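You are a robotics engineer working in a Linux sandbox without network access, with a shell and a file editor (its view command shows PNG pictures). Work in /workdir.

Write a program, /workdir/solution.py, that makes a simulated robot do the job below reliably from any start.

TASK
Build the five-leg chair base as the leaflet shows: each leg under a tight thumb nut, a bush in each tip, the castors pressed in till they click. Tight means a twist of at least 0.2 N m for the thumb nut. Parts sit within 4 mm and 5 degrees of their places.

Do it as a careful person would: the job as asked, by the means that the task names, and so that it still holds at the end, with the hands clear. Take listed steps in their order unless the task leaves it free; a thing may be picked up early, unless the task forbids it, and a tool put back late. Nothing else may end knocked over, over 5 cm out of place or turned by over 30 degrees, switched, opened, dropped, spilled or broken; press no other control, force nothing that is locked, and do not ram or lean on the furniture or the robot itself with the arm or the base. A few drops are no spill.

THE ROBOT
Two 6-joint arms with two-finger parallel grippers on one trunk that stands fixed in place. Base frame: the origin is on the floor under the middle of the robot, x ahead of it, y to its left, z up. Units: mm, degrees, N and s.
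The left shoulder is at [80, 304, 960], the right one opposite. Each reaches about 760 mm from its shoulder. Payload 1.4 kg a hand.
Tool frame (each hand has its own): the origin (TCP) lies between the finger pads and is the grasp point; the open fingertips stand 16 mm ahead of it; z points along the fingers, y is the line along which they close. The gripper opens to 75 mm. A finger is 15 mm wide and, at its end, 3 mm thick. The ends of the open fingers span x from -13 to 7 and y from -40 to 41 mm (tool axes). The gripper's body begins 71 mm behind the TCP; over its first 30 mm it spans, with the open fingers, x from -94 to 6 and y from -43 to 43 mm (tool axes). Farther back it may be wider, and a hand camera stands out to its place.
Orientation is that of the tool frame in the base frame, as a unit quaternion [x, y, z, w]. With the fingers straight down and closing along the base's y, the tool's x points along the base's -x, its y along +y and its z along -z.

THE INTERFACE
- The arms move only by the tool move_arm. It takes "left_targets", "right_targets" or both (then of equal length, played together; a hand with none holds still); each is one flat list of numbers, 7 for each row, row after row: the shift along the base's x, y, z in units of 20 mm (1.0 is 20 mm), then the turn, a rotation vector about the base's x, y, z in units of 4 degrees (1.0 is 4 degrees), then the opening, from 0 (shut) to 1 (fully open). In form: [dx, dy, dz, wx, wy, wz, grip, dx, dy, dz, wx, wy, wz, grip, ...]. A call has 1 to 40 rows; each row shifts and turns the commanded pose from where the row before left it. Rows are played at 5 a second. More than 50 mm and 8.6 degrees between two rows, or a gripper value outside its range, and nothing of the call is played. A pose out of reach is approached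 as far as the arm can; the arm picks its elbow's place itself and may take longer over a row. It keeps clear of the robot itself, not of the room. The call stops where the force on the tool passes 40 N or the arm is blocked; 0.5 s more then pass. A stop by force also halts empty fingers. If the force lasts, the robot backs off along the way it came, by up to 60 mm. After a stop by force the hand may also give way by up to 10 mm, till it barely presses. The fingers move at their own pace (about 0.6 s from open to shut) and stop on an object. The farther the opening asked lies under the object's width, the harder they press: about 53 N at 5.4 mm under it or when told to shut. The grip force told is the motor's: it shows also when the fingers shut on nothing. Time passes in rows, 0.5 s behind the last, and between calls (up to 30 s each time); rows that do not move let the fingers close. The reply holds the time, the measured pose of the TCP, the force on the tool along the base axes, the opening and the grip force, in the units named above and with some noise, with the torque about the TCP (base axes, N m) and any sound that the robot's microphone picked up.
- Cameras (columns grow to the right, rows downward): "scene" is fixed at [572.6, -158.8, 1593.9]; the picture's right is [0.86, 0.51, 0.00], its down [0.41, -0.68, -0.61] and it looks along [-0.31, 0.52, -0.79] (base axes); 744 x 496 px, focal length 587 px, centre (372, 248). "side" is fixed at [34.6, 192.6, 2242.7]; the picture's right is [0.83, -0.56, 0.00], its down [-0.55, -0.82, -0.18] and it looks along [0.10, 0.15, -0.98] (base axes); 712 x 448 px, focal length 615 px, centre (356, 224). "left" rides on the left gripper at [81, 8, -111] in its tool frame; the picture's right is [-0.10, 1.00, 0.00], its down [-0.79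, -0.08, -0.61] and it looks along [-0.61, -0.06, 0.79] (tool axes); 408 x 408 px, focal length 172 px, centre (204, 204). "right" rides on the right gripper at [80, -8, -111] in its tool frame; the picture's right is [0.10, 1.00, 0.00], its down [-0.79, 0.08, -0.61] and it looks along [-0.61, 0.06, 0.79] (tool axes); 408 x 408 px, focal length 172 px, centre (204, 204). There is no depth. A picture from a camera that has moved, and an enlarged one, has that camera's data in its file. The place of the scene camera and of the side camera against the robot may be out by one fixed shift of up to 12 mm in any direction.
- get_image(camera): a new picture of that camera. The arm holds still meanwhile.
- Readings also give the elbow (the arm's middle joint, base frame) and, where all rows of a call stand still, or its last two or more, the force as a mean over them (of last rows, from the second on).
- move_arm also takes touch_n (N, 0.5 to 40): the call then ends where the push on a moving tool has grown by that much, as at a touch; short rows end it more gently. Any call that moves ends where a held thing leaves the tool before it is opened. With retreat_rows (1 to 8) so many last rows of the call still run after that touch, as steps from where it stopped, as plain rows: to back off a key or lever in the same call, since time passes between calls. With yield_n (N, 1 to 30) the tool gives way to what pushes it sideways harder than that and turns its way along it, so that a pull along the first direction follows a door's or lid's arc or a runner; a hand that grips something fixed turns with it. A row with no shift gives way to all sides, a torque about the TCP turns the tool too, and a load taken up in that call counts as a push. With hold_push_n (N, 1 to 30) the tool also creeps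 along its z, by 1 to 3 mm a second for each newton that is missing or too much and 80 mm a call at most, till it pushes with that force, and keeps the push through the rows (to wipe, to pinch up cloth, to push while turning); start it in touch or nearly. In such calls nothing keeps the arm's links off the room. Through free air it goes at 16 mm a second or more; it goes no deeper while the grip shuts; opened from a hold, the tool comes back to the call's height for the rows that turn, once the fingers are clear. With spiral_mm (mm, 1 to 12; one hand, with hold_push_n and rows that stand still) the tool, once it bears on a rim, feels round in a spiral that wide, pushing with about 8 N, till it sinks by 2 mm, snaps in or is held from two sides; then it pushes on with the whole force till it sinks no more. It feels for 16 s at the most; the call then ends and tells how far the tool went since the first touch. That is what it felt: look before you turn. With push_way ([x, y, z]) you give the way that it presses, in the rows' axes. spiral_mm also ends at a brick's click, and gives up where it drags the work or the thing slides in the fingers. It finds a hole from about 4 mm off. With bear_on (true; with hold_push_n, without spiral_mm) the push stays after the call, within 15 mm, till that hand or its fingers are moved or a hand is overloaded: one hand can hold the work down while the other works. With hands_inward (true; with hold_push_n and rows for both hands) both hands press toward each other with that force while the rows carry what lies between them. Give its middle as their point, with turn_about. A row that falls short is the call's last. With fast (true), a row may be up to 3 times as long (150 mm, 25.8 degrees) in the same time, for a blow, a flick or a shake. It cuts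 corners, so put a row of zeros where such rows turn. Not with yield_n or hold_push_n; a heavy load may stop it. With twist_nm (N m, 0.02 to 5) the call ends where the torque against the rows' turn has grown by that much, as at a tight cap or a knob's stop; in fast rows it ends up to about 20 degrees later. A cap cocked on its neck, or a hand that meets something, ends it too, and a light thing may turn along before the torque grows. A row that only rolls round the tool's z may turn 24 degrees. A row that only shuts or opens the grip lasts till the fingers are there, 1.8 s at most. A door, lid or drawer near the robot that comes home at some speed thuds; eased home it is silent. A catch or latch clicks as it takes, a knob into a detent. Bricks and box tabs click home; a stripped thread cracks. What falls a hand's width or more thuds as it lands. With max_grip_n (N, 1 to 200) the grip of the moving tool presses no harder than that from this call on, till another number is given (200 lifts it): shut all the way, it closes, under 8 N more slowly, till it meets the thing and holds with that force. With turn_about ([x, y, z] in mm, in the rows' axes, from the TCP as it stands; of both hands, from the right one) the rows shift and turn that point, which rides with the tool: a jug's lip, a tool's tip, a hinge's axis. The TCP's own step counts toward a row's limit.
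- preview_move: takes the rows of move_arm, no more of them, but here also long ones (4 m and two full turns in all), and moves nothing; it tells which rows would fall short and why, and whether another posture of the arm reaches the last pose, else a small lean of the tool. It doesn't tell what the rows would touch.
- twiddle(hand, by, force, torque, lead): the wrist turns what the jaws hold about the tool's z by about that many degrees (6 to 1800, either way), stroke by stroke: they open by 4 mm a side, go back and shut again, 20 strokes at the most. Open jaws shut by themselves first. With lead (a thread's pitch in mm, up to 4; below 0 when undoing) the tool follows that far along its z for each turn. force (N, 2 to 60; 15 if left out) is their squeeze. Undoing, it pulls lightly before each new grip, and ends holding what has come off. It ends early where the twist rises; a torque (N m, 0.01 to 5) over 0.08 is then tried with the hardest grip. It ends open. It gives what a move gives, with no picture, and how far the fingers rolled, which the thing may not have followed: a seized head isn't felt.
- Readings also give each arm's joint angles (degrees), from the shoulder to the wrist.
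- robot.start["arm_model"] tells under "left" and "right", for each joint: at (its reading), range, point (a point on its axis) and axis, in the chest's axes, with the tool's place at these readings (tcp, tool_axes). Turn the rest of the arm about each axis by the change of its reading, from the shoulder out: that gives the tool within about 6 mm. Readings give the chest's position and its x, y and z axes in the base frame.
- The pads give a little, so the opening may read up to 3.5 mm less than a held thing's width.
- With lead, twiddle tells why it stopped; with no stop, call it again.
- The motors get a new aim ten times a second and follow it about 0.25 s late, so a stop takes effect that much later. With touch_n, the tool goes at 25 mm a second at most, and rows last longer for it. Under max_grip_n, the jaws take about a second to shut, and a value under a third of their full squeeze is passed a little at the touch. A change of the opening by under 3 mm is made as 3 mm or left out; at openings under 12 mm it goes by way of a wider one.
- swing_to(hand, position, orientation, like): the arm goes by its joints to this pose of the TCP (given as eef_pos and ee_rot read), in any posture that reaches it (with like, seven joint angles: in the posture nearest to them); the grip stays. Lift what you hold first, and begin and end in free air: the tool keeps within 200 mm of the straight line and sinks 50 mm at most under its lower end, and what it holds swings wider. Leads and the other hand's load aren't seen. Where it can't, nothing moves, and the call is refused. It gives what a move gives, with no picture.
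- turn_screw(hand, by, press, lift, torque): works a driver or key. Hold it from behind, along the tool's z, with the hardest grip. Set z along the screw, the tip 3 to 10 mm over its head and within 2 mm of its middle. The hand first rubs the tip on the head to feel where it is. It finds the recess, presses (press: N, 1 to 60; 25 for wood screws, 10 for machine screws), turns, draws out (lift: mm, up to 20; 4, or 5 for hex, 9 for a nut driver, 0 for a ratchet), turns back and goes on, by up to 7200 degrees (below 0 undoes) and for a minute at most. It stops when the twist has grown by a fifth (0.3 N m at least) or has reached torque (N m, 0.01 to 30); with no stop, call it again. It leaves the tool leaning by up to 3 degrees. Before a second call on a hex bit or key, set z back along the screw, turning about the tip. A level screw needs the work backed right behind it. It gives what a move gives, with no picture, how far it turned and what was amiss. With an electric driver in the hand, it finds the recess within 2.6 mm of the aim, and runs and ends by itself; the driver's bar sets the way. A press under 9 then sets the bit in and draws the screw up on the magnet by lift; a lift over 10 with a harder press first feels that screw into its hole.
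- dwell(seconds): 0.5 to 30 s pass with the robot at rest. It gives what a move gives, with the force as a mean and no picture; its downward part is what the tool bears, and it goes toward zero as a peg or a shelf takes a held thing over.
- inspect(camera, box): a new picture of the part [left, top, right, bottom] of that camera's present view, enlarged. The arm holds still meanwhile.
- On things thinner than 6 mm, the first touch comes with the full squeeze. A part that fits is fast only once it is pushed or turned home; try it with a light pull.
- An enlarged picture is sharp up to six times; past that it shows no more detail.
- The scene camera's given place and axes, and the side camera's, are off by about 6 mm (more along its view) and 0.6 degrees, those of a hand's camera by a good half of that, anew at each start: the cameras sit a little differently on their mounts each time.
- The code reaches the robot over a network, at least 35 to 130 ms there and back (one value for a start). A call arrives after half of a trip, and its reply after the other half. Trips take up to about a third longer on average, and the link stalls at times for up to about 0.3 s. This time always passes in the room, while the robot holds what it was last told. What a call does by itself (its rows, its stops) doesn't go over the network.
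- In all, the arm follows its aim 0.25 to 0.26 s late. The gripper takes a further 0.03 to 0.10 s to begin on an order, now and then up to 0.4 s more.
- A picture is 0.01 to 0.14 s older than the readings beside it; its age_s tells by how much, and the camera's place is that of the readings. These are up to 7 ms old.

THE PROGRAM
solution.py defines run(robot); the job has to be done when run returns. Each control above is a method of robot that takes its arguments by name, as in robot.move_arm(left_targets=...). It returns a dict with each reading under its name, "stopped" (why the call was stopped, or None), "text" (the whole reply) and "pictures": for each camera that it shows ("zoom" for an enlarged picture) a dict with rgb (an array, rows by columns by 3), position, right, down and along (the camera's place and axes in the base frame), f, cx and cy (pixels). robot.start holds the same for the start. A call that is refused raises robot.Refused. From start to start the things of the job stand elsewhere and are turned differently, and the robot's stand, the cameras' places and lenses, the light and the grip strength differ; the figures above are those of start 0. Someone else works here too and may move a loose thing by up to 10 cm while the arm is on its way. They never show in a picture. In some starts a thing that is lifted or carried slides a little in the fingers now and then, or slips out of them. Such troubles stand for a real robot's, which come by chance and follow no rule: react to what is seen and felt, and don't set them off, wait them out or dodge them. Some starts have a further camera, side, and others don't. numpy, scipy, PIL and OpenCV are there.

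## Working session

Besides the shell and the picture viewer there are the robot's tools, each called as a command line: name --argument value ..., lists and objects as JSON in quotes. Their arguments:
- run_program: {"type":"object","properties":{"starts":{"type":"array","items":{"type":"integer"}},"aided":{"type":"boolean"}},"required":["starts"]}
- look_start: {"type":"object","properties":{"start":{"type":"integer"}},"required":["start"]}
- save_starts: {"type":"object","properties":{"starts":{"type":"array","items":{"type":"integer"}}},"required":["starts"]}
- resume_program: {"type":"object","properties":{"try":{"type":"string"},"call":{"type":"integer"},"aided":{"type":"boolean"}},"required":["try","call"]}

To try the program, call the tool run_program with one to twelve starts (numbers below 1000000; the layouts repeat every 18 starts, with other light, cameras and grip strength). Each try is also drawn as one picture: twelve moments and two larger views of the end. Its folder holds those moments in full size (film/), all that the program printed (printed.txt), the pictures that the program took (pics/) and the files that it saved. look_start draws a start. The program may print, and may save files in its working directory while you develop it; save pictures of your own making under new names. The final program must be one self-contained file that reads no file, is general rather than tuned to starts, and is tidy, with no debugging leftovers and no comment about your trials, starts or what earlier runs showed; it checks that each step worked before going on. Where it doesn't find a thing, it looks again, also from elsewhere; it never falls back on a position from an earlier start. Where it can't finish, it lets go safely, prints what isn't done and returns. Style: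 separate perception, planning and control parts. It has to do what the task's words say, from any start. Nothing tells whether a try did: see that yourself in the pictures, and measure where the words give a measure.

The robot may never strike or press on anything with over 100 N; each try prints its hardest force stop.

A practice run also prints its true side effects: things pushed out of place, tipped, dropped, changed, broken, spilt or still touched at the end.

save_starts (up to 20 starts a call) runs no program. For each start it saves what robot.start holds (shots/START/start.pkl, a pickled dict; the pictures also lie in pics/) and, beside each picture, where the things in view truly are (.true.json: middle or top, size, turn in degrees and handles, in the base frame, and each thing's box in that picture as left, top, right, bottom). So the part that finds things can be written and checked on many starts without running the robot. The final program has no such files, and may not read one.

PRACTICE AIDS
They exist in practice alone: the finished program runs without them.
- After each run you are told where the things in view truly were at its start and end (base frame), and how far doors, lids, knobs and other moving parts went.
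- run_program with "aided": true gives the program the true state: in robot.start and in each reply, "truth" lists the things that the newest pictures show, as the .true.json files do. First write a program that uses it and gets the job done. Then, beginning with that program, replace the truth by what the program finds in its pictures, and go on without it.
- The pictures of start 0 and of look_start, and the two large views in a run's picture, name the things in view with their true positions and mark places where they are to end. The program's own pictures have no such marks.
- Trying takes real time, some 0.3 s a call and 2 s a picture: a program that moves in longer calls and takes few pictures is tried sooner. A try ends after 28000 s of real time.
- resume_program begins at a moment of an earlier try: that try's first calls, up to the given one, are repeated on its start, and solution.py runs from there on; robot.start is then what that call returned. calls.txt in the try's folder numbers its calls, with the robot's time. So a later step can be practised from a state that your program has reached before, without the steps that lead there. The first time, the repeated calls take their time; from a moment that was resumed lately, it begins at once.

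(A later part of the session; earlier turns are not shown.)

```bash
cd /workdir && cat m/55_grasps.py m/50_space.py
```

```text
# =============================================================================
# Planning: grasps, and the chain of picks and puts that brings a part to its seat
# =============================================================================

class Grasps:
    """Ways to pinch a kind of part: poses of the tool in its frame, all round some closing lines.

    A line is a frame whose y runs between the pads, the width there, how far ahead
    of the TCP it may lie between the fingers (the best first), and a cost.
    """

    PAD_MIDDLE = -1.5

    def __init__(self, kind, lines):
        rows = []
        for (frame, width, aheads, cost), flip in itertools.product(lines, (0, 180)):
            points = np.r_[finger_points(width + 4), hand_points("left", width + 4)]
            for rank, ahead in enumerate(aheads):
                pinch = np.array([self.PAD_MIDDLE, 0, ahead])
                poses = frame @ turn_y(np.arange(0, 360, 10.0)) @ turn_z(flip) @ shift(*-pinch)
                clear = ~inside(transform(poses, points), SHAPES[kind].solids, 1.4).any(1)
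                rows += [(pose, pinch, width, cost + 1.2 * rank) for pose in poses[clear]]
        self.poses, self.pinches, self.widths, self.costs = (np.array(column) for column in zip(*rows))


# A leg is best held near its hole, where a catch on the stud has no lever to turn it in the fingers.
GRASPS = {
    "leg": Grasps("leg", [(shift(-42, 0, 13.5), 24.8, (14,), 0)]
                  + [(shift(x, 0, 11) @ turn_x(roll), width, (11, 16), cost)
                     for x, cost in ((-20, 5), (10, 14), (40, 18)) for roll, width in ((0, 24.8), (90, 22))]),
    "nut": Grasps("nut", [(shift(z=11), 26.2, (9, 12, 14.5), 0)]),
    "bush": Grasps("bush", [(shift(z=19), 24.1, (9.5, 12.5), 0), (shift(z=6), 16.7, (11,), 3)]),
    "castor": Grasps("castor", [(shift(*CASTOR_AXLE) @ shift(-8), 48.6, (8,), 0),
                                (shift(*CASTOR_AXLE), 48.6, (8, 15), 1)]
                     + [(shift(*CASTOR_AXLE) @ shift(y=y) @ turn_y(-spin) @ turn_z(90), 50, (10,), 4)
                        for y in (-17, 17) for spin in (0, 47, -88)])}
RELEASE = {"leg": 6.0, "nut": 0.0, "bush": 8.0, "castor": 0.0}      # from this height a part drops home by itself
STROKE = 95.0               # a nut is turned from this roll of the hand to its opposite
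REGRASP_COST, HOPELESS = 12.0, 150.0


def hand_roll(side, tools):
    """How far tools that point down are turned from having the camera toward the shoulder."""
    return wrap(heading(-tools[..., :3, 0]) - heading(tools[..., :3, 3] - shoulder(side)))


def reach_costs(arm, tools):
    """How awkward tool poses are for the arm; infinite where it does not reach them."""
    joints = arm.errors.joints_for(tools)
    room = np.minimum(joints - JOINT_LOW, JOINT_HIGH - joints)
    strain = (np.maximum(1 - room / [10, 15, 28, 15, 35, 12], 0) ** 2).sum(-1)
    strain += 5 * np.maximum(1 - room[..., 2] / 12, 0) ** 2
    tilt, lean = angle_between(tools[..., :3, 2], -UP), joints[..., 4] - 90
    return np.where((room >= 0).all(-1), 3 * strain + (tilt / 40) ** 2 + (lean / 50) ** 2, np.inf)


def clearance_costs(side, tools, opening, relief):
    """How cramped the hand is at tool poses; infinite where it would touch something."""
    fingers, hand = finger_points(opening), hand_points(side, opening)
    costs = np.where(relief.gap(tools, fingers, 2) > 1.2, 0.0, np.inf)
    for points, margin, height, cost in ((hand, 4, 3, np.inf), (fingers, 4, 2, 3), (fingers, 8, 2, 1),
                                         (hand, 8, 7, 4), (hand, 16, 12, 1.5)):
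        left = np.flatnonzero(np.isfinite(costs))
        costs[left] += np.where(relief.gap(tools[left], points, margin) > height, 0, cost)
    return costs


def pose_costs(arm, tools, openings, relief):
    """The cost of putting the tool at each of any array of poses."""
    shape, openings = tools.shape[:-2], np.broadcast_to(openings, tools.shape[:-2]).ravel()
    tools, costs = tools.reshape(-1, 4, 4), np.full(len(openings), np.inf)
    near = np.flatnonzero((tools[:, 2, 2] < -0.37) & (length(tools[:, :3, 3] - shoulder(arm.side)) < 790))
    for some in np.array_split(near, len(near) // 4000 + 1):
        costs[some] = reach_costs(arm, tools[some])
        some = some[np.isfinite(costs[some])]
        for opening in np.unique(openings[some]):
            alike = some[openings[some] == opening]
            costs[alike] += clearance_costs(arm.side, tools[alike], opening, relief)
    return costs.reshape(shape)


def lookout(arm, point, distance, aside, relief):
    """A tool pose from which the hand's camera sees the point clear of the fingers, at an angle aside; or None."""
    slant, roll, share = grid(np.arange(-12, 55, 6.0), np.arange(-90, 91, 45.0), np.array([1, 0.85, 0.7]))
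    tools = (shift(*point) @ turn_z(heading(point - shoulder(arm.side))) @ turn_y(-slant) @ turn_x(aside)
             @ shift(z=distance * share) @ turn_z(roll) @ turn_y(12) @ FINGERS_DOWN @ shift(-80, 0, 111))
    costs = reach_costs(arm, tools) + (slant / 30) ** 2 + abs(roll) / 60 + 15 * (1 - share)
    costs[relief.gap(tools, np.r_[finger_points(FULL_OPENING), hand_points(arm.side, FULL_OPENING)], 25) < 20] = np.inf
    return tools[costs.argmin()] if np.isfinite(costs.min()) else None


def twins(part):
    """The poses that a part may be said to have: all those round its axis, if it is round."""
    if part.kind not in ROUND:
        return part.pose[None]
    upward = part.pose[2, :3]
    return part.pose @ turn_z(heading(upward) * (abs(upward[2]) < 0.9) + np.arange(0, 360, 15.0))


def free_spots(scene, relief, kind):
    """Places on the board with room round them: some that both arms reach, and some by the left one."""
    x, y = grid(*[np.arange(-half + 32, half - 31, 12.0) for half in BOARD_HALF])
    places = transform(scene.board.pose, np.c_[x, y, 0 * x])
    radii = np.array([length((places - shoulder(side))[:, :2]) for side in MIRROR])
    least = 36 if kind == "castor" else 24
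    cramped = sum(relief.top(places, margin) > scene.level + 1 for margin in (least + 12, least + 28))
    spots = []
    for remoteness, count in ((radii.max(0), 7 * (kind != "leg")), (abs(radii[0] - 380), 3 + 5 * (kind == "leg"))):
        ranks = np.where(relief.top(places, least) > scene.level + 1, np.inf, remoteness + 35 * cramped)
        for _ in range(count):
            if np.isfinite(ranks.min()):
                spots.append(places[ranks.argmin()])
                ranks[length(places - spots[-1]) < 40 + 30 * (kind == "leg")] = np.inf
    return spots


# Turns by which a part may be let go askew, to topple into its way of lying.
TOPPLES = {"leg": [turn_x(-28), turn_x(28)], "nut": [], "bush": [], "castor": [turn_y(-32)]}


def stagings(scene, relief, kind, rests):
    """Poses in which a part can be put down, the numbers of the states they lead to, and which are askew."""
    shape, yaws, rows = SHAPES[kind], turn_z(np.arange(0, 360, 15.0)), []
    points = shape.edges(np.array([0, 0, 500.0]))[0][::3]
    for spot, number in itertools.product(free_spots(scene, relief, kind), rests):
        rest, first = RESTS[kind][number], len(rows)
        poses = shift(*spot) @ yaws @ rest
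        under = relief.top(transform(poses, points), 10)
        roomy = (under < scene.level + 1).all(1) & ((under < scene.level - 1).mean(1) < 0.15)
        for yaw, pose in zip(yaws[roomy], poses[roomy]):
            state = first if stands(kind, rest) else len(rows)
            rows.append((pose, state, False))
            for topple in TOPPLES[kind] * (len(rests) > 2 and number == 0):
                askew = topple @ rest
                askew[:3, 3] += transform(rest, MIDDLES[kind]) - transform(askew, MIDDLES[kind])
                askew[2, 3] += 3 - transform(askew, points)[:, 2].min()
                rows.append((shift(*spot) @ yaw @ askew, state, True))
    poses, states, askew = zip(*rows) if rows else ((), (), ())
    return np.reshape(poses, (-1, 4, 4)), np.array(states, int), np.array(askew, bool)


class Pick:
    """A planned pick: the tool's pose, the opening, and the part's pose in the tool frame once the pads bear."""

    def __init__(self, planner, cost, arm, part, pose, number, skew, opening):
        grasps = GRASPS[part.kind]
        self.planner, self.cost, self.arm, self.part, self.opening = planner, cost, arm, part, opening
        self.pinch, self.width = grasps.pinches[number], grasps.widths[number]
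        self.hold, self.twin = inverse(grasps.poses[number]), inverse(part.pose) @ pose
        self.tools = (pose @ grasps.poses[number] @ shift(*self.pinch) @ skew @ shift(*-self.pinch))[None]


class Planner:
    """Finds by value iteration what it costs to get a part of one kind from each grasp to an open seat.

    With no open seat the aim is only to get it out of the way. A wide planner also
    tries the unusual ways of lying.
    """

    # Turns of the hand about its x and z away from a true grasp; the part gives way to the pads.
    SKEWS = {False: ([0], [0]), True: ([-20, -12, 0, 12, 20], [-30, -15, 0, 15, 30])}

    def __init__(self, scene, arms, kind, places, wide=False):
        self.scene, self.arms, self.kind, self.relief = scene, arms, kind, scene.relief()
        rests = range(len(RESTS[kind]) if wide else 1 + (kind == "castor"))
        self.stagings, states, askew = stagings(scene, self.relief, kind, rests)
        seats = [(place, pose) for place in places for pose in twins(Body(kind, scene.seat(kind, place)))]
        self.places, self.seats = [place for place, _ in seats], np.reshape([pose for _, pose in seats], (-1, 4, 4))
        grasps = GRASPS[kind]
        seat = {arm: self._seat_costs(arm, grasps.poses, grasps.widths).min(0, initial=np.inf) for arm in arms}
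        put = {arm: self._put_costs(arm, grasps.poses, grasps.widths) for arm in arms}
        self.onward = np.full(len(states), np.inf if places else 0.0) + 10 * askew
        for _ in range(5):
            self.holding = {arm: np.minimum(seat[arm], (put[arm] + self.onward[:, None]).min(0, initial=np.inf))
                            + grasps.costs for arm in arms}
            if places:
                picks = np.min([(put[arm] + self.holding[arm]).min(1) for arm in arms], 0)
                values = np.full(len(states), np.inf)
                np.minimum.at(values, states[~askew], picks[~askew])
                self.onward = REGRASP_COST + values[states] + 10 * askew

    def _put_costs(self, arm, grasps, widths):
        return pose_costs(arm, shift(z=0.5) @ self.stagings[:, None] @ grasps, widths + 16, self.relief)

    def _seat_costs(self, arm, grasps, widths):
        kind, tools = self.kind, self.seats[:, None] @ grasps
        costs = pose_costs(arm, shift(z=RELEASE[kind]) @ tools, widths + 10, self.relief)
        left = np.isfinite(costs)
        costs[left] += reach_costs(arm, shift(z=ENTRY[kind] + 12) @ tools[left])
        costs += angle_between(abs(grasps[:, :3, 1]), np.array([0, 1.0, 0])) ** 2 / 20
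        costs += (angle_between(grasps[:, :3, 2], -UP) / (12 if kind == "castor" else 16)) ** 2
        if kind == "nut":
            costs[:, angle_between(grasps[:, :3, 2], -UP) > 6] = np.inf
            return costs + abs(hand_roll(arm.side, tools) - STROKE) / 25
        camera_behind = transform(grasps, [80, 0, -111])[:, 0] > 0
        return costs + {"leg": 3, "bush": 0, "castor": 6}[kind] * camera_behind

    def best_pick(self, part, skewed=False, relief=None, failures=()):
        """The pick of this part that leads to a seat most cheaply, if there is one."""
        grasps, poses, best = GRASPS[self.kind], twins(part), None
        leans, rolls = grid(*map(np.array, self.SKEWS[skewed]))
        skews, skew_costs = turn_x(leans) @ turn_z(rolls), (leans / 9) ** 2 + (rolls / 14) ** 2
        for arm, (spare, cost) in itertools.product(self.arms, ((18, 0), (11, 2.5))):
            tilts = angle_between((poses[:, None] @ grasps.poses)[..., :3, 2], -UP)
            twin, number = np.nonzero(np.isfinite(self.holding[arm]) & (tilts < 72))
            tools = poses[twin] @ grasps.poses[number] @ shift(*grasps.pinches[number].T)
            slant = 90 - angle_between(tools[:, :3, 1], UP)
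            tools = tools[:, None] @ skews @ shift(*-grasps.pinches[number].T)[:, None]
            openings = grasps.widths[number] + spare
            costs = pose_costs(arm, tools, openings[:, None], relief or self.relief) + skew_costs + cost
            costs += (self.holding[arm][number] + (slant / 15) ** 2)[:, None]
            for failed in failures:
                costs += 15 * (abs(tools - failed)[..., :3, :] < [0.35, 0.35, 0.35, 15]).all((-1, -2))
            if costs.min(initial=np.inf) < (best.cost if best else HOPELESS):
                row, column = np.unravel_index(costs.argmin(), costs.shape)
                best = Pick(self, costs.min(), arm, part, poses[twin[row]], number[row], skews[column], openings[row])
        return best

    def destination(self, arm):
        """Where the arm best takes what it holds: the place (None for the board) and the part's pose there."""
        grasp, width = inverse(arm.hold)[None], np.array([arm.width])
        put, seat = self._put_costs(arm, grasp, width)[:, 0], self._seat_costs(arm, grasp, width)[:, 0]
        put = put + np.minimum(self.onward, 1e3)
        if seat.min(initial=np.inf) < put.min(initial=np.inf):
            return self.places[seat.argmin()], self.seats[seat.argmin()]
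        return None, self.stagings[put.argmin()] if np.isfinite(put).any() else self._any_way_down(arm)

    def _any_way_down(self, arm):
        """A pose just over the board, or over where it came from, for a part that lies oddly in the fingers."""
        spots = np.array([middle(arm.load), *free_spots(self.scene, self.relief, self.kind)])
        number, tilt, roll = grid(np.arange(len(spots)), np.arange(0, 61, 15.0), np.arange(-105, 106, 15.0))
        turns = turn_z(heading(spots[number] - shoulder(arm.side))) @ turn_y(-tilt) @ turn_z(roll) @ FINGERS_DOWN
        tools = shift(*(spots[number] - transform(turns @ arm.hold, MIDDLES[self.kind])).T) @ turns
        tools = np.r_[tools, [arm.load.pose @ inverse(arm.hold)]]
        points = np.r_[arm.points(), finger_points(arm.width + 16)]
        tools = shift(z=3 - self.relief.gap(tools, points, 5)) @ tools
        heights = transform(tools @ arm.hold, MIDDLES[self.kind])[:, 2]
        return tools[(reach_costs(arm, tools) + heights).argmin()] @ arm.hold


class Drag:
    """A planned pull with the shut fingertips on a part that is too far off for a pinch."""

    opening = 0.0

    def __init__(self, cost, arm, part, tools):
        self.cost, self.arm, self.part, self.tools = cost, arm, part, tools


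def plan_drag(arms, part, relief):
    """The drag that brings the part nearest to an arm, if there is one; the relief is without the part."""
    outline, drag = part.points(), None
    top = np.r_[outline[:, :2].mean(0), outline[:, 2].max()]
    arm = min(arms, key=lambda arm: length(top - shoulder(arm.side)))
    away = unit((top - shoulder(arm.side)) * [1, 1, 0])
    tilt, roll, beyond = grid(np.arange(30, 68, 1.5), np.arange(-100, 101, 10.0), np.arange(0, 16.1, 2))
    turns = turn_z(heading(away)) @ turn_y(-tilt) @ turn_z(roll) @ FINGERS_DOWN
    tips = transform(turns, finger_points(0)[:8])
    lowest = tips[np.arange(len(tips)), tips[..., 2].argmin(1)]
    tools = shift(*(top + beyond[:, None] * away - lowest).T) @ turns
    costs = pose_costs(arm, tools, 0.0, relief) - 1.5 * beyond
    tools, costs = tools[np.isfinite(costs)], costs[np.isfinite(costs)]
    for turn, distance in itertools.product(np.arange(-75, 76, 15.0), (20, 35, 50)):
        moves = np.linspace(0, -distance, 4)[:, None] * transform(turn_z(turn), away)
        if len(tools) and relief.top(outline + moves[1:, None], 2).max() < outline[:, 2].min() + 3:
            paths = shift(*moves.T) @ tools[:, None]
            totals = costs + pose_costs(arm, paths[:, 1:], 0.0, relief).mean(1) + 0.4 * moves[-1] @ away
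            if totals.min() < (drag.cost if drag else np.inf):
                drag = Drag(totals.min(), arm, part, paths[totals.argmin()])
    return drag


def next_move(scene, planner, part, failures, depth=0):
    """The pick of a part, or else what has to come first: a drag, or the pick of a part that is in the way."""
    arms, others = planner.arms, [other for other in scene.loose if other is not part]
    move = planner.best_pick(part, True, None, failures)
    if move or depth > 2:
        return move
    wanted = planner.best_pick(part, True, scene.relief(without=others))
    drag = plan_drag(arms, part, scene.relief(without=[part]))
    if not wanted:
        wanted = plan_drag(arms, part, scene.relief(without=scene.loose))
        if drag and drag.cost < wanted.cost + 8:
            return drag
    if wanted:
        near = [other for other in others if length(other.position - part.position) < 300]
        clashing = [other for other in near if np.isinf(
            clearance_costs(wanted.arm.side, wanted.tools, wanted.opening, Relief(0.0).plus([other]))).any()]
        for other in sorted(clashing or near, key=lambda other: length(other.position - part.position))[:2]:
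            move = move or next_move(scene, Planner(scene, arms, other.kind, [], True), other, failures, depth + 1)
    return move or drag


def obstructs(part, kind, seat):
    """Whether a loose part lies where one of this kind comes down to a seat."""
    solids = [solid for height in (0, 15, 30) for solid in Body(kind, shift(z=height) @ seat).solids()]
    return inside(part.points(), solids, 1).mean() > 0.05


def choose_move(scene, arms, kind, places, failures):
    """What is best done next to fit a part of this kind at one of the places; the plain ways are tried first."""
    parts = scene.supply(kind)
    begun = [(part, place) for part in parts if (place := scene.place_under(kind, part.pose)) is not None]
    if begun:
        parts, places = [begun[0][0]], [begun[0][1]]
    for other in scene.loose * (not begun):
        if any(obstructs(other, kind, scene.seat(kind, place)) for place in places):
            if move := next_move(scene, Planner(scene, arms, other.kind, [], True), other, failures):
                return move
    for wide in (False, True):
        planner = Planner(scene, arms, kind, places, wide)
        for skewed in (False, True):
            picks = [pick for part in parts if (pick := planner.best_pick(part, skewed, None, failures))]
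            if picks:
                return min(picks, key=lambda pick: pick.cost)
    moves = (next_move(scene, planner, part, failures) for part in parts)
    return next((move for move in moves if move), None)


# =============================================================================
# Planning: where the hub has to stand
# =============================================================================

SAFE_OVERHANG = 25.0        # pressing on a socket farther beyond the board's edge would tip the jig


def hub_costs(scene, hubs):
    """How ill each of these poses of the hub suits the work that is left, which is mostly the left arm's."""
    def over(values, limit):
        return np.maximum(values - limit, 0)

    foot = transform(scene.mount.pose, shoulder("left"))
    studs, sockets = (length((transform(hubs, transform(SPOKES, [radius, 0, 0])) - foot)[..., :2])
                      for radius in (STUD_RADIUS, SOCKET_RADIUS))
    no_nut, no_castor = (np.array([(kind, place) not in scene.fitted for place in PLACES])
                         for kind in ("nut", "castor"))
    tipping = over(scene.overhangs(hubs), SAFE_OVERHANG - 12) * (1.0 if scene.fitted else 0.15)
    costs = over(studs, 460) @ no_nut + (over(sockets, 588) + over(190, sockets) + tipping) @ no_castor
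    wheels = transform(SPOKES, [(x, y, 0) for x in (150, 190, 230) for y in (-25, 0, 25)]).reshape(-1, 3)
    for margin, cost in ((4, 60), (12, 20), (22, 6)):
        costs += cost * (scene.ground.top(transform(hubs, wheels), margin) > scene.level + 58).any(1)
    return costs


def hub_goal(scene):
    """The shift that brings the hub to a clearly better place without sweeping anything along, or None."""
    moves = np.c_[(*grid(*[np.arange(-150, 151, 6.0)] * 2), np.zeros(51 ** 2))]
    costs = hub_costs(scene, shift(*moves.T) @ scene.hub.pose) + 0.05 * length(moves)
    others, outline = Relief(0.0).plus([scene.board, scene.leaflet, *scene.loose]), scene.hub.points()[::2]
    before = others.top(outline, 8) > scene.level + 3
    for share in (0.25, 0.5, 0.75, 1.0):
        touched = others.top(outline + share * moves[:, None], 8) > scene.level + 3
        costs += 8 * (touched & ~before).any(1)
    return moves[costs.argmin()] if costs[length(moves).argmin()] - costs.min() > 7 else None


def hub_grasp(scene, arm, way):
    """A tool pose and the width there for sliding the hub that way: at its ring or, once legs hide that, at a leg."""
    centre, legs = scene.hub.position, [scene.fitted["leg", place] for place in PLACES if ("nut", place) in scene.fast]
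    if legs:
        grasps, width = GRASPS["leg"], 24.8
        tools = np.concatenate([leg.pose @ grasps.poses[grasps.widths == width] for leg in legs])
        costs = abs(np.cross(tools[:, :3, 3] - centre, unit(way))[:, 2]) / 8 + (tools[:, 2, 3] - centre[2]) / 2
    else:
        tilt, roll, height = grid(np.arange(0, 41, 4.0), np.arange(-30, 31, 6.0), np.arange(42, 47, 1.0))
        tools = (shift(*centre) @ shift(z=height) @ turn_z(heading(centre - shoulder(arm.side)) + roll)
                 @ turn_y(-tilt) @ FINGERS_DOWN @ shift(-Grasps.PAD_MIDDLE, 0, -12))
        costs, width = 2 * height + abs(roll) / 15, 59.0
    costs += pose_costs(arm, tools, width + 11, scene.relief()) + reach_costs(arm, shift(*way) @ tools)
    if np.isinf(costs.min()):
        raise Trouble("the hub cannot be reached")
    return tools[costs.argmin()], width


# =============================================================================
# Planning: free space and routes
# =============================================================================

class Relief:
    """The height of whatever stands at each place of a grid."""

    CELL, CORNER, SIZE = 2.0, np.array([-400.0, -800.0]), np.array([700, 1000])

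    def __init__(self, heights):
        self.heights = np.broadcast_to(np.float32(heights), self.SIZE).copy()
        self._widened = {}

    def _cells(self, points):
        return np.clip(np.round((points[..., :2] - self.CORNER) / self.CELL), 0, self.SIZE - 1).astype(int)

    def plus(self, bodies):
        relief = Relief(self.heights)
        for solid in (solid for body in bodies for solid in body.solids()):
            middle, reach = solid[0][:3, 3], abs(solid[0][:3, :3]) @ solid[1]
            low, high = self._cells(middle - reach), self._cells(middle + reach) + 1
            rows, columns = grid(np.arange(low[0], high[0]), np.arange(low[1], high[1]))
            starts = np.c_[self.CORNER + self.CELL * np.c_[rows, columns], np.zeros(len(rows))]
            enter, leave = crossing(solid, starts, np.tile(UP, (len(rows), 1)))
            relief.heights[rows, columns] = np.maximum(relief.heights[rows, columns], leave * (leave > enter))
        return relief

    def top(self, points, margin=0):
        """The greatest height within margin of each point."""
        if margin not in self._widened:
            across = 2 * int(margin / self.CELL) + 1
            disc = cv2.getStructuringElement(cv2.MORPH_ELLIPSE, (across, across))
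            self._widened[margin] = cv2.dilate(self.heights, disc)
        cells = self._cells(points)
        return self._widened[margin][cells[..., 0], cells[..., 1]]

    def gap(self, poses, points, margin):
        """How far the points, at each of the poses, are above all within margin of them."""
        placed = transform(poses, points)
        return (placed[..., 2] - self.top(placed, margin)).min(-1)


def joint_line(start, goal, step=6.5):
    count = int(abs(goal - start).max() / step) + 1
    return start + np.linspace(0, 1, count + 1)[1:, None] * (goal - start)


def raised(errors, tool, heights):
    """The poses that high over a tool pose, each drawn in as far as it takes not to stretch the elbow more."""
    inward = unit((shoulder(errors.side) - tool[:3, 3]) * [1, 1, 0])
    tools = shift(z=np.asarray(heights))[..., None, :, :] @ shift(*np.outer(inward, np.arange(0, 60, 1.5))) @ tool
    elbows = np.minimum(errors.joints_for(tools)[..., 2], min(errors.joints_for(tool)[2], STRETCHED))
    return np.take_along_axis(tools, elbows.argmax(-1)[..., None, None, None], -3)[..., 0, :, :]


def plan_route(errors, start, goal, points, relief):
    """Joint readings that take the hand (its points, tool frame) up, across and down, no higher than needed."""
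    def rise(joints, height):
        tool = errors.links(joints)[-1]
        lift = height - transform(tool, points)[:, 2].min()
        if lift < 3:
            return joints[None]
        lifts = np.linspace(0, lift, int(lift / 22) + 2)[1:]
        return np.r_[[joints], within_limits(errors.joints_for(raised(errors, tool, lifts)))]

    for height in relief.heights.min() + np.arange(40, 320, 20):
        up, down = rise(start, height), rise(goal, height)[::-1]
        for via in (down[0], np.r_[up[-1, 0], down[0, 1:]], np.r_[down[0, 0], up[-1, 1:]]):
            dense = np.r_[joint_line(up[-1], via, 2), joint_line(via, down[0], 2)]
            if relief.gap(errors.links(dense)[-1], points, 20).min() > 14:
                return np.r_[up[1:], joint_line(up[-1], via), joint_line(via, down[0]), down[1:]]
    raise Trouble("there is no free way for the arm")


def hand_pose(side, reach, swing, height, roll=0.0, tilt=0.0, tilt_way=0.0):
    """A tool pose by its place round the shoulder; the fingers tilt outward, or tilt_way from that."""
    foot = shoulder(side) * [1, 1, 0]
    return (shift(*foot) @ turn_z(swing) @ shift(reach, 0, height) @ turn_z(tilt_way) @ turn_y(-tilt)
            @ turn_z(roll - tilt_way) @ FINGERS_DOWN)
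```

```bash
cd /workdir && cat m/40_parts.py m/35_search.py
```

```text
# =============================================================================
# Perception: finding and telling apart the loose parts
# =============================================================================

ORDER = ("leg", "nut", "bush", "castor")
ROUND = ("nut", "bush")
MIDDLES = {"leg": np.array([0, 0, 11.0]), "nut": np.array([0, 0, 11.0]), "bush": np.array([0, 0, 19.0]),
           "castor": CASTOR_AXLE}
SIZES = {"leg": 90.0, "nut": 15.0, "bush": 20.0, "castor": 50.0}       # of a ball round the middle
# The ways in which a part can lie, as a turn and the height of its middle; the handiest comes first.
RESTS = {kind: np.array([shift(z=height) @ turn @ shift(*-MIDDLES[kind]) for turn, height in ways])
         for kind, ways in {
             "leg": [(turn_x(0), 11), (turn_x(90), 13.2), (turn_x(180), 11), (turn_x(270), 13.2)],
             "nut": [(turn_x(0), 11), (turn_y(90), 13.3), (turn_x(180), 5)],
             "bush": [(turn_x(0), 19), (turn_y(77.3), 12.3), (turn_x(180), 3)],
             "castor": [(turn_y(47.3), 26), (turn_y(-88), 25.6), (turn_x(90), 24.4), (turn_x(-90), 24.4)]}.items()}


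def middle(part):
    return transform(part.pose, MIDDLES[part.kind])


def best_views(views, place):
    """Up to four views, each of another camera, that show the surroundings of a place best."""
    ring = place + transform(turn_z(np.arange(0, 360, 30.0))[:, None], [[15, 0, 0], [35, 0, 15]]).reshape(-1, 3)
    rated = [(view.shows(view.project(ring)).mean(), view) for view in views]
    chosen = {}
    for share, view in sorted(rated, key=lambda entry: -entry[0] ** 3 * entry[1].scale(place)):
        if share > 0.6 and len(chosen) < 4:
            chosen.setdefault(view.camera, view)
    return list(chosen.values())


def rate_poses(views, shape, poses, offsets, tolerance):
    """How well a shape's edges agree with the views, for each pose shifted by each offset."""
    scores = np.zeros((len(poses), len(offsets)))
    place = transform(poses, shape.points[::16]).mean((0, 1))
    every = 1 + (len(poses) > 20)
    for view in views:
        if not view.shows(view.project(place)):
            continue
        eyes = transform(inverse(poses), view.camera.position)
        points, tangents = shape.edges(eyes)
        owners, edges = np.indices(points.shape[:2])[:, :, ::every].reshape(2, -1)
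        points = points[owners, edges]
        shown = ~blocked(points + CHAMFER_DEPTH * unit(eyes[owners] - points), eyes[owners], shape.solids)
        owners, points, tangents = owners[shown], points[shown], tangents[edges[shown]]
        pixels, _, normals = edge_normals(view, transform(poses[owners], points[:, None])[:, 0],
                                          (poses[owners, :3, :3] @ tangents[..., None])[..., 0])
        responses = view.responses(int(np.clip(round(tolerance * view.scale(place)), 3, 15)))
        rows, columns = responses.shape[1:]
        layers = np.round(heading(normals) / 22.5).astype(int) % 8
        cells = layers * rows * columns + np.floor(pixels).astype(int) @ [1, columns]
        steps = np.round(view.project(place + offsets) - view.project(place)).astype(int) @ [1, columns]
        values = responses.take(cells[:, None] + steps, mode="clip").astype(np.float32) - 0.15
        values[~view.shows(pixels)] = 0
        scores += every * np.add.reduceat(values, np.searchsorted(owners, np.arange(len(poses))))
    return scores


def best_rated(views, kind, poses, offsets, bonus=0.0):
    """The pose, shifted by one of the offsets, at which a part agrees best with the views."""
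    scores = rate_poses(views, SHAPES[kind], poses, offsets, 2.5) + bonus
    pose, offset = np.unravel_index(scores.argmax(), scores.shape)
    return shift(*offsets[offset]) @ poses[pose]


def stands(kind, pose):
    """Whether a round part has its axis upright, so that its heading does not matter."""
    return kind in ROUND and abs(pose[2, 2]) > 0.99


def spun(kind, rest, step):
    return turn_z(np.arange(0, 1 if stands(kind, rest) else 360, step)) @ rest


def fit_part(views, kind, pose, freedom, screens):
    """A part fitted from a first guess, with its support; its merit is what it explains less what it lacks."""
    part = Body(kind, pose)
    reach = np.clip(3 * max(view.scale(part.position) for view in views), 4, 10)
    fit = Fit(views, [part], {part: freedom}, (reach, 0.7 * reach, 0.5 * reach, 2, 2), screens)
    above_clutter = rate_poses(views, part.shape, part.pose[None], np.zeros((1, 3)), 3.0)[0, 0]
    part.merit, part.support = (fit.hits[part] - 0.4 * fit.seen[part] + above_clutter) / len(views), fit.support()
    return part


def ways_to_lie(kind):
    """Stacks of poses in which a thing may lie round a spot on the floor; a leg has one end there."""
    if kind == "wheels":
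        return [shift(z=25 + 10 * np.sin(np.radians(2 * lean))) @ turn_z(np.arange(0, span, step)) @ turn_x(lean)
                for lean, span, step in ((0, 180, 15), (15, 360, 15), (35, 360, 20), (72, 360, 45), (90, 1, 1))]
    ends, step = ((-69, 69), 5) if kind == "leg" else ((0,), 15)
    return [np.concatenate([spun(kind, shift(end) @ rest, step) for end in ends]) for rest in RESTS[kind]]


def guesses(views, kind, place, reach, floor):
    """The best pose, with its rating, for each way in which a thing can lie on the floor round this place."""
    step = max(reach / 7, 1.5)
    x, y = grid(*[np.arange(-reach, reach + 0.1, step)] * 2)
    spots = place + np.c_[x, y, 0 * x]
    margins = (2, 22) if kind == "wheels" else (2,)
    offsets = np.unique(np.concatenate([np.c_[x, y, floor.top(spots, m) - place[2]] for m in margins]), axis=0)
    found = []
    for poses in ways_to_lie(kind):
        scores = rate_poses(views, SHAPES[kind], shift(*place) @ poses, offsets, max(3.0, step))
        pose, offset = np.unravel_index(scores.argmax(), scores.shape)
        found.append((scores.max() / len(views), shift(*place + offsets[offset]) @ poses[pose]))
    return sorted(found, key=lambda guess: -guess[0])


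def most_telling(parts):
    return max(parts, key=lambda part: part.merit, default=None)


def could_lie(poses, screens):
    """Which poses of a castor have its stem neither buried nor in the air with nothing under it."""
    solids = [solid for body in screens for solid in body.solids()]
    stems = transform(poses, [[0, 0, 3 - CASTOR_STEM], [0, 0, -5], [0, 0, 15]])
    over_axle = stems[:, 0, 2] - transform(poses, CASTOR_AXLE)[:, 2]
    borne = (abs(poses[:, 2, 1]) > 0.6) | (abs(over_axle + 19) < 12) | inside(stems, solids, 9).any(1)
    return borne & ~inside(stems[:, :2], solids, -3.5).any(1)


def castor_on(views, wheels, screens):
    """The castor that has its wheels at this pose, by a search for its stem all round the axle."""
    spin, flip = grid(np.arange(0, 360, 6.0), np.array([0, 180]))
    poses = wheels @ turn_y(spin) @ turn_z(flip) @ shift(*-CASTOR_AXLE)
    scores = rate_poses(views, SHAPES["castor"], poses, np.zeros((1, 3)), 3.0)[:, 0]
    scores += 15 * len(views) * could_lie(poses, screens)
    return most_telling(fit_part(views, "castor", poses[k], loosely(2, 3), screens) for k in np.argsort(-scores)[:3])


def best_guess(views, kind, poses, screens):
    """Fits guesses as lying just so, and the best of them also as leaning, and returns the best part."""
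    if kind == "wheels":
        wheels = most_telling(fit_part(views, kind, pose, loosely(5, 10), screens) for pose in poses)
        wheels = fit_part(views, kind, wheels.pose, loosely(4, 8), screens)
        return castor_on(views, wheels.pose, screens) if wheels.support > 0.4 else wheels
    part = most_telling(fit_part(views, kind, pose, sliding(4, 0 if stands(kind, pose) else 8), screens)
                        for pose in poses)
    if 0.25 < part.support < 0.88:
        leaning = fit_part(views, kind, part.pose, loosely(4, 8), screens)
        if leaning.support > part.support + 0.07 and leaning.merit > 1.1 * part.merit:
            return leaning
    return part


def believable(part, screens):
    """Whether a fitted part shows well enough, and not where another is."""
    others = [solid for body in screens if body.kind in ORDER for solid in body.solids()]
    return (part.kind in ORDER and part.support > (0.6 if part.kind == "leg" else 0.5) and part.merit > 22
            and inside(part.points(), others, 1).mean() < 0.2)


def identify(views, place, floor, screens, again=True):
    """The part that shows round a place on the floor, or None; a doubtful one is sought again round itself."""
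    rated = {thing: guesses(views, thing, place, 32 if thing == "wheels" else 14, floor)
             for thing in ("leg", "nut", "bush", "wheels")}
    enough = max(0.5 * max(found[0][0] for found in rated.values()), 14)
    parts = [best_guess(views, thing, [pose for score, pose in found[:3] if score > 0.75 * found[0][0]], screens)
             for thing, found in rated.items() if found[0][0] > enough]
    best = most_telling(parts)
    if again and best and best.kind in ROUND and 0.4 < best.support < 0.72:
        parts.append(identify(views, np.r_[middle(best)[:2], place[2]], floor, screens, False))
    return most_telling(part for part in parts if part and believable(part, screens))


def refit(views, part, screens):
    """A known part fitted anew, as it lay or, if that tells clearly more, shifted or with its stem elsewhere."""
    if part.kind == "castor":
        found = fit_part(views, "castor", part.pose, np.diag([4, 4, 1, 2, 2, 6]), screens)
        if part.pose[2, 2] > 0.97:
            return found
        other = castor_on(views, found.pose @ shift(*CASTOR_AXLE), screens)
        return other if other.merit > found.merit + 15 and could_lie(other.pose[None], screens)[0] else found
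    found = best_guess(views, part.kind, [part.pose], screens)
    if found.support > 0.75:
        return found
    x, y = grid(*[np.arange(-14, 14.1, 2.0)] * 2)
    poses = about_upright(middle(part), np.arange(-9, 10, 3.0)) @ part.pose
    shifted = best_rated(views, part.kind, poses, np.c_[x, y, 0 * x])
    return most_telling([found, best_guess(views, part.kind, [shifted], screens)])


def held_part(views, kind, tool, holds, screens):
    """The part in the fingers, from guesses at its pose in the tool frame; if they fit badly, from a search."""
    def fitted(hold, spreads):
        pose = tool @ hold
        for some in (views[:1], views[1:] if kind != "leg" else views)[:len(views)]:
            part = fit_part(some, kind, pose, hinged(pinch, pose[:3, 3], spreads), screens)
            pose = part.pose
        return part

    pinch = tool @ shift(z=10)
    part = most_telling(fitted(hold, [1.5, 1, 1, 0.5, 1.5, 0.5]) for hold in holds)
    if part.support > 0.7:
        return part
    x, z = grid(*[np.arange(-12, 12.1, 2.0)] * 2)
    spins = np.arange(-180, 180, 6.0) if kind != "leg" else np.arange(-30, 31, 2.0)
    poses = pinch @ turn_y(spins) @ inverse(pinch) @ tool @ holds[0]
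    pose = best_rated(views[1:] or views, kind, poses, np.c_[x, 0 * x, z] @ tool[:3, :3].T, -abs(spins[:, None]) / 15)
    other = fitted(inverse(tool) @ pose, [3, 1.5, 3, 3, 5, 3])
    return other if other.merit > part.merit + 10 else part


def racked_castor(views, hole, screens):
    """The castor that stands in the rack's hole at this place, or None."""
    poses = shift(*hole - UP) @ turn_z(np.arange(0, 360, 6.0)) @ turn_y(2)
    scores = rate_poses(views, SHAPES["castor"], poses, np.zeros((1, 3)), 3.0)
    part = fit_part(views, "castor", poses[scores.argmax()], np.diag([0.3, 0.3, 0.1, 1, 1, 6]), screens)
    return part if believable(part, screens) and part.support > 0.55 and length(part.position - hole) < 4 else None


def pegged_bush(views, peg, screens):
    """The bush that stands on the peg at this place, or None."""
    part = fit_part(views, "bush", shift(*peg), sliding(2, 0), screens)
    return part if believable(part, screens) and part.support > 0.6 and length(part.position - peg) < 3 else None


def solid_corners(solid):
    pose, half, is_round = solid
    angles = np.radians(np.arange(15, 360, 30) if is_round else np.arange(45, 360, 90))
    ring = np.c_[np.cos(angles), np.sin(angles)] * (1.03 if is_round else np.sqrt(2))
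    return transform(pose, np.array([(x, y, z) for x, y in ring for z in (-1, 1)]) * half)


def stir(views, places, solids):
    """How much the views show at each place of edges that run all ways and are not those of the solids."""
    total, count = np.zeros(len(places)), np.zeros(len(places))
    for view in views:
        if view.shows(view.project(places)).mean() < 0.02:
            continue
        covered = view.hidden.copy()
        for solid in solids:
            view.cover(covered, solid_corners(solid), 3)
        across, down = view.slopes()
        products = [(a * b).sum(2) for a, b in ((across, across), (across, down), (down, down))]
        power = products[0] + products[2] + 1e-9
        weight = np.clip((np.sqrt(power) - 0.02) / 0.04, 0, 1) * (covered == 0) / power
        xx, xy, yy = (cv2.GaussianBlur(product * weight, (0, 0), 8 * view.scale(places.mean(0)))
                      for product in products)
        pixels = view.project(places)
        clear = view.shows(pixels) & (view.sample(covered, pixels[None])[0] == 0)
        weaker_way = (xx + yy) / 2 - np.hypot((xx - yy) / 2, xy)
        total += clear * np.sqrt(np.maximum(view.sample(weaker_way, pixels[None])[0], 0))
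        count += clear
    return total / (count + 0.3)


def find_parts(views, scene, centre, half, thorough=False):
    """Finds anew the loose parts in a square round the centre; if thorough, also faint ones and those on the hub."""
    square = inverse(shift(*centre) @ turn_z(heading(scene.board.pose[:3, 0])))
    for part in [part for part in scene.loose if abs(transform(square, middle(part))[:2]).max() < half]:
        near = best_views(views, middle(part))
        if near and scene.place_under(part.kind, part.pose) is None:
            scene.loose.remove(part)
            part = refit(near, part, scene.bodies())
            if believable(part, scene.bodies()) and part.support > 0.62:
                scene.loose.append(part)
    for homes, finder in ((RACK_HOLES, racked_castor), (PEGS, pegged_bush)):
        for home in transform(scene.board.pose, homes):
            near = abs(transform(square, home)[:2]).max() < half + 20 and best_views(views, home)
            part = near and finder(near, home, scene.bodies())
            scene.loose += [part] if part else []
    x, y = grid(*[np.arange(-half - 12, half + 12.1, 3.0)] * 2)
    places = transform(inverse(square), np.c_[x, y, 0 * x])
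    floor = Relief(scene.level - BOARD_THICKNESS).plus([scene.board] + scene.assembly() * thorough)
    places[:, 2] = floor.top(places)
    on_board = transform(inverse(scene.board.pose), places)
    untried, signs = (on_board[:, 0] > -BOARD_HALF[0] - 45) & (on_board[:, 1] < BOARD_HALF[1] + 12), None
    for _ in range(30):
        if signs is None:
            known = [scene.mount, scene.leaflet, *scene.loose] + scene.assembly() * (not thorough)
            solids = scene.board.solids()[1:] + [solid for body in known for solid in body.solids()]
            signs = stir(views, places + 14 * UP, solids)
        best = (signs * untried).argmax()
        if signs[best] * untried[best] < (0.15 if thorough else 0.27):
            return
        untried &= length(places - places[best]) > 20
        near = best_views(views, places[best])
        part = near and identify(near, places[best], floor, scene.bodies())
        if part:
            scene.loose.append(part)
            signs = None


# =============================================================================
# Perception: finding the board, the hub and the leaflet
# =============================================================================

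TABLE_LEVELS = np.arange(660.0, 841.0, 15.0)


def best_of(views, kind, poses, freedom, count=4, screens=()):
    """Rates rough poses of a big thing, fits the most likely ones and returns the best with its fit."""
    shape = SHAPES[kind]
    every = max(len(shape.points) // 130, 1)
    points, tangents = shape.points[::every], shape.tangents[::every]
    scores = np.concatenate([
        sum(view.agreement(transform(some, points), tangents @ np.swapaxes(some[:, :3, :3], 1, 2), 5).sum(1)
            for view in views)
        for some in np.array_split(poses, len(poses) // 2000 + 1)])
    results = []
    for _ in range(count):
        body = Body(kind, poses[scores.argmax()])
        outline = transform(body.pose, points[::20])
        scores[length(transform(poses, points[::20]) - outline).max(1) < 25] = -np.inf
        results.append((body, Fit(views, [body], {body: freedom}, (9, 7, 5, 4, 3, 2), screens)))
    return max(results, key=lambda result: result[1].hits[result[0]])


def blue_spots(view):
    """Pixel places of small blue patches in warmer surroundings, the clearest first."""
    warmth = view.channels[..., 1]
    contrast = cv2.GaussianBlur(warmth, (0, 0), 12) - cv2.GaussianBlur(warmth, (0, 0), 2)
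    peaks = (contrast == cv2.dilate(contrast, np.ones((15, 15)))) & (view.hidden == 0)
    rows, columns = np.nonzero(peaks)
    return np.c_[columns, rows][np.argsort(-contrast[peaks])[:14]] + 0.5


def find_hub(view, levels=TABLE_LEVELS):
    """The hub, by taking each blue spot for one of the pads of its jig."""
    pads = np.concatenate([view.on_level(blue_spots(view), level + CHANNEL_FLOOR) for level in levels])
    poses = shift(*pads.T)[:, None] @ turn_z(np.arange(0, 360, 2.0)) @ shift(-PAD_RADIUS, 0, -CHANNEL_FLOOR)
    return best_of([view], "hub", poses.reshape(-1, 4, 4), np.diag([15, 15, 15, 0, 0, 3.0]))


def find_board(view, hub):
    """The board on which the hub stands."""
    along, across, turn = grid(np.arange(-160, 161, 10.0), np.arange(-100, 101, 10.0), np.arange(0, 360, 1.5))
    poses = shift(*hub.position) @ turn_z(turn) @ shift(across, along)
    warmth = cv2.GaussianBlur(view.channels[..., 1], (0, 0), 2)
    rim = np.array([(x, y, 0) for x in (-1, 0, 1) for y in (-1, -0.5, 0, 0.5, 1) if max(abs(x), abs(y)) == 1])
    contrast = 0.0
    for margin, sign in ((-15, 1), (15, -1)):
        pixels = view.project(transform(poses, rim * np.r_[BOARD_HALF + margin, 0]))
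        cells = np.clip(pixels, 0, view.size - 1).astype(int)
        contrast = contrast + sign * warmth[cells[..., 1], cells[..., 0]]
    likely = poses[np.argsort(-np.clip(contrast, -0.5, 0.5).sum(1))[:6000]]
    return best_of([view], "board", likely, np.diag([15, 15, 3, 0, 0, 2.0]), 6, [hub])


def find_leaflet(views, board):
    """The leaflet behind the board; where it does not show, its place is taken to be the nearest."""
    x, y, turn = grid(np.arange(0, 121, 8.0), np.arange(-120, 121, 8.0), np.arange(-12, 12.1, 1.5))
    edge = board.pose @ shift(BOARD_HALF[0], 0, -BOARD_THICKNESS)
    leaflet, fit = best_of(views, "leaflet", edge @ shift(x, y) @ turn_z(turn), sliding(15, 3), 3)
    return leaflet if fit.support() > 0.3 else Body("leaflet", edge @ shift(35))
```

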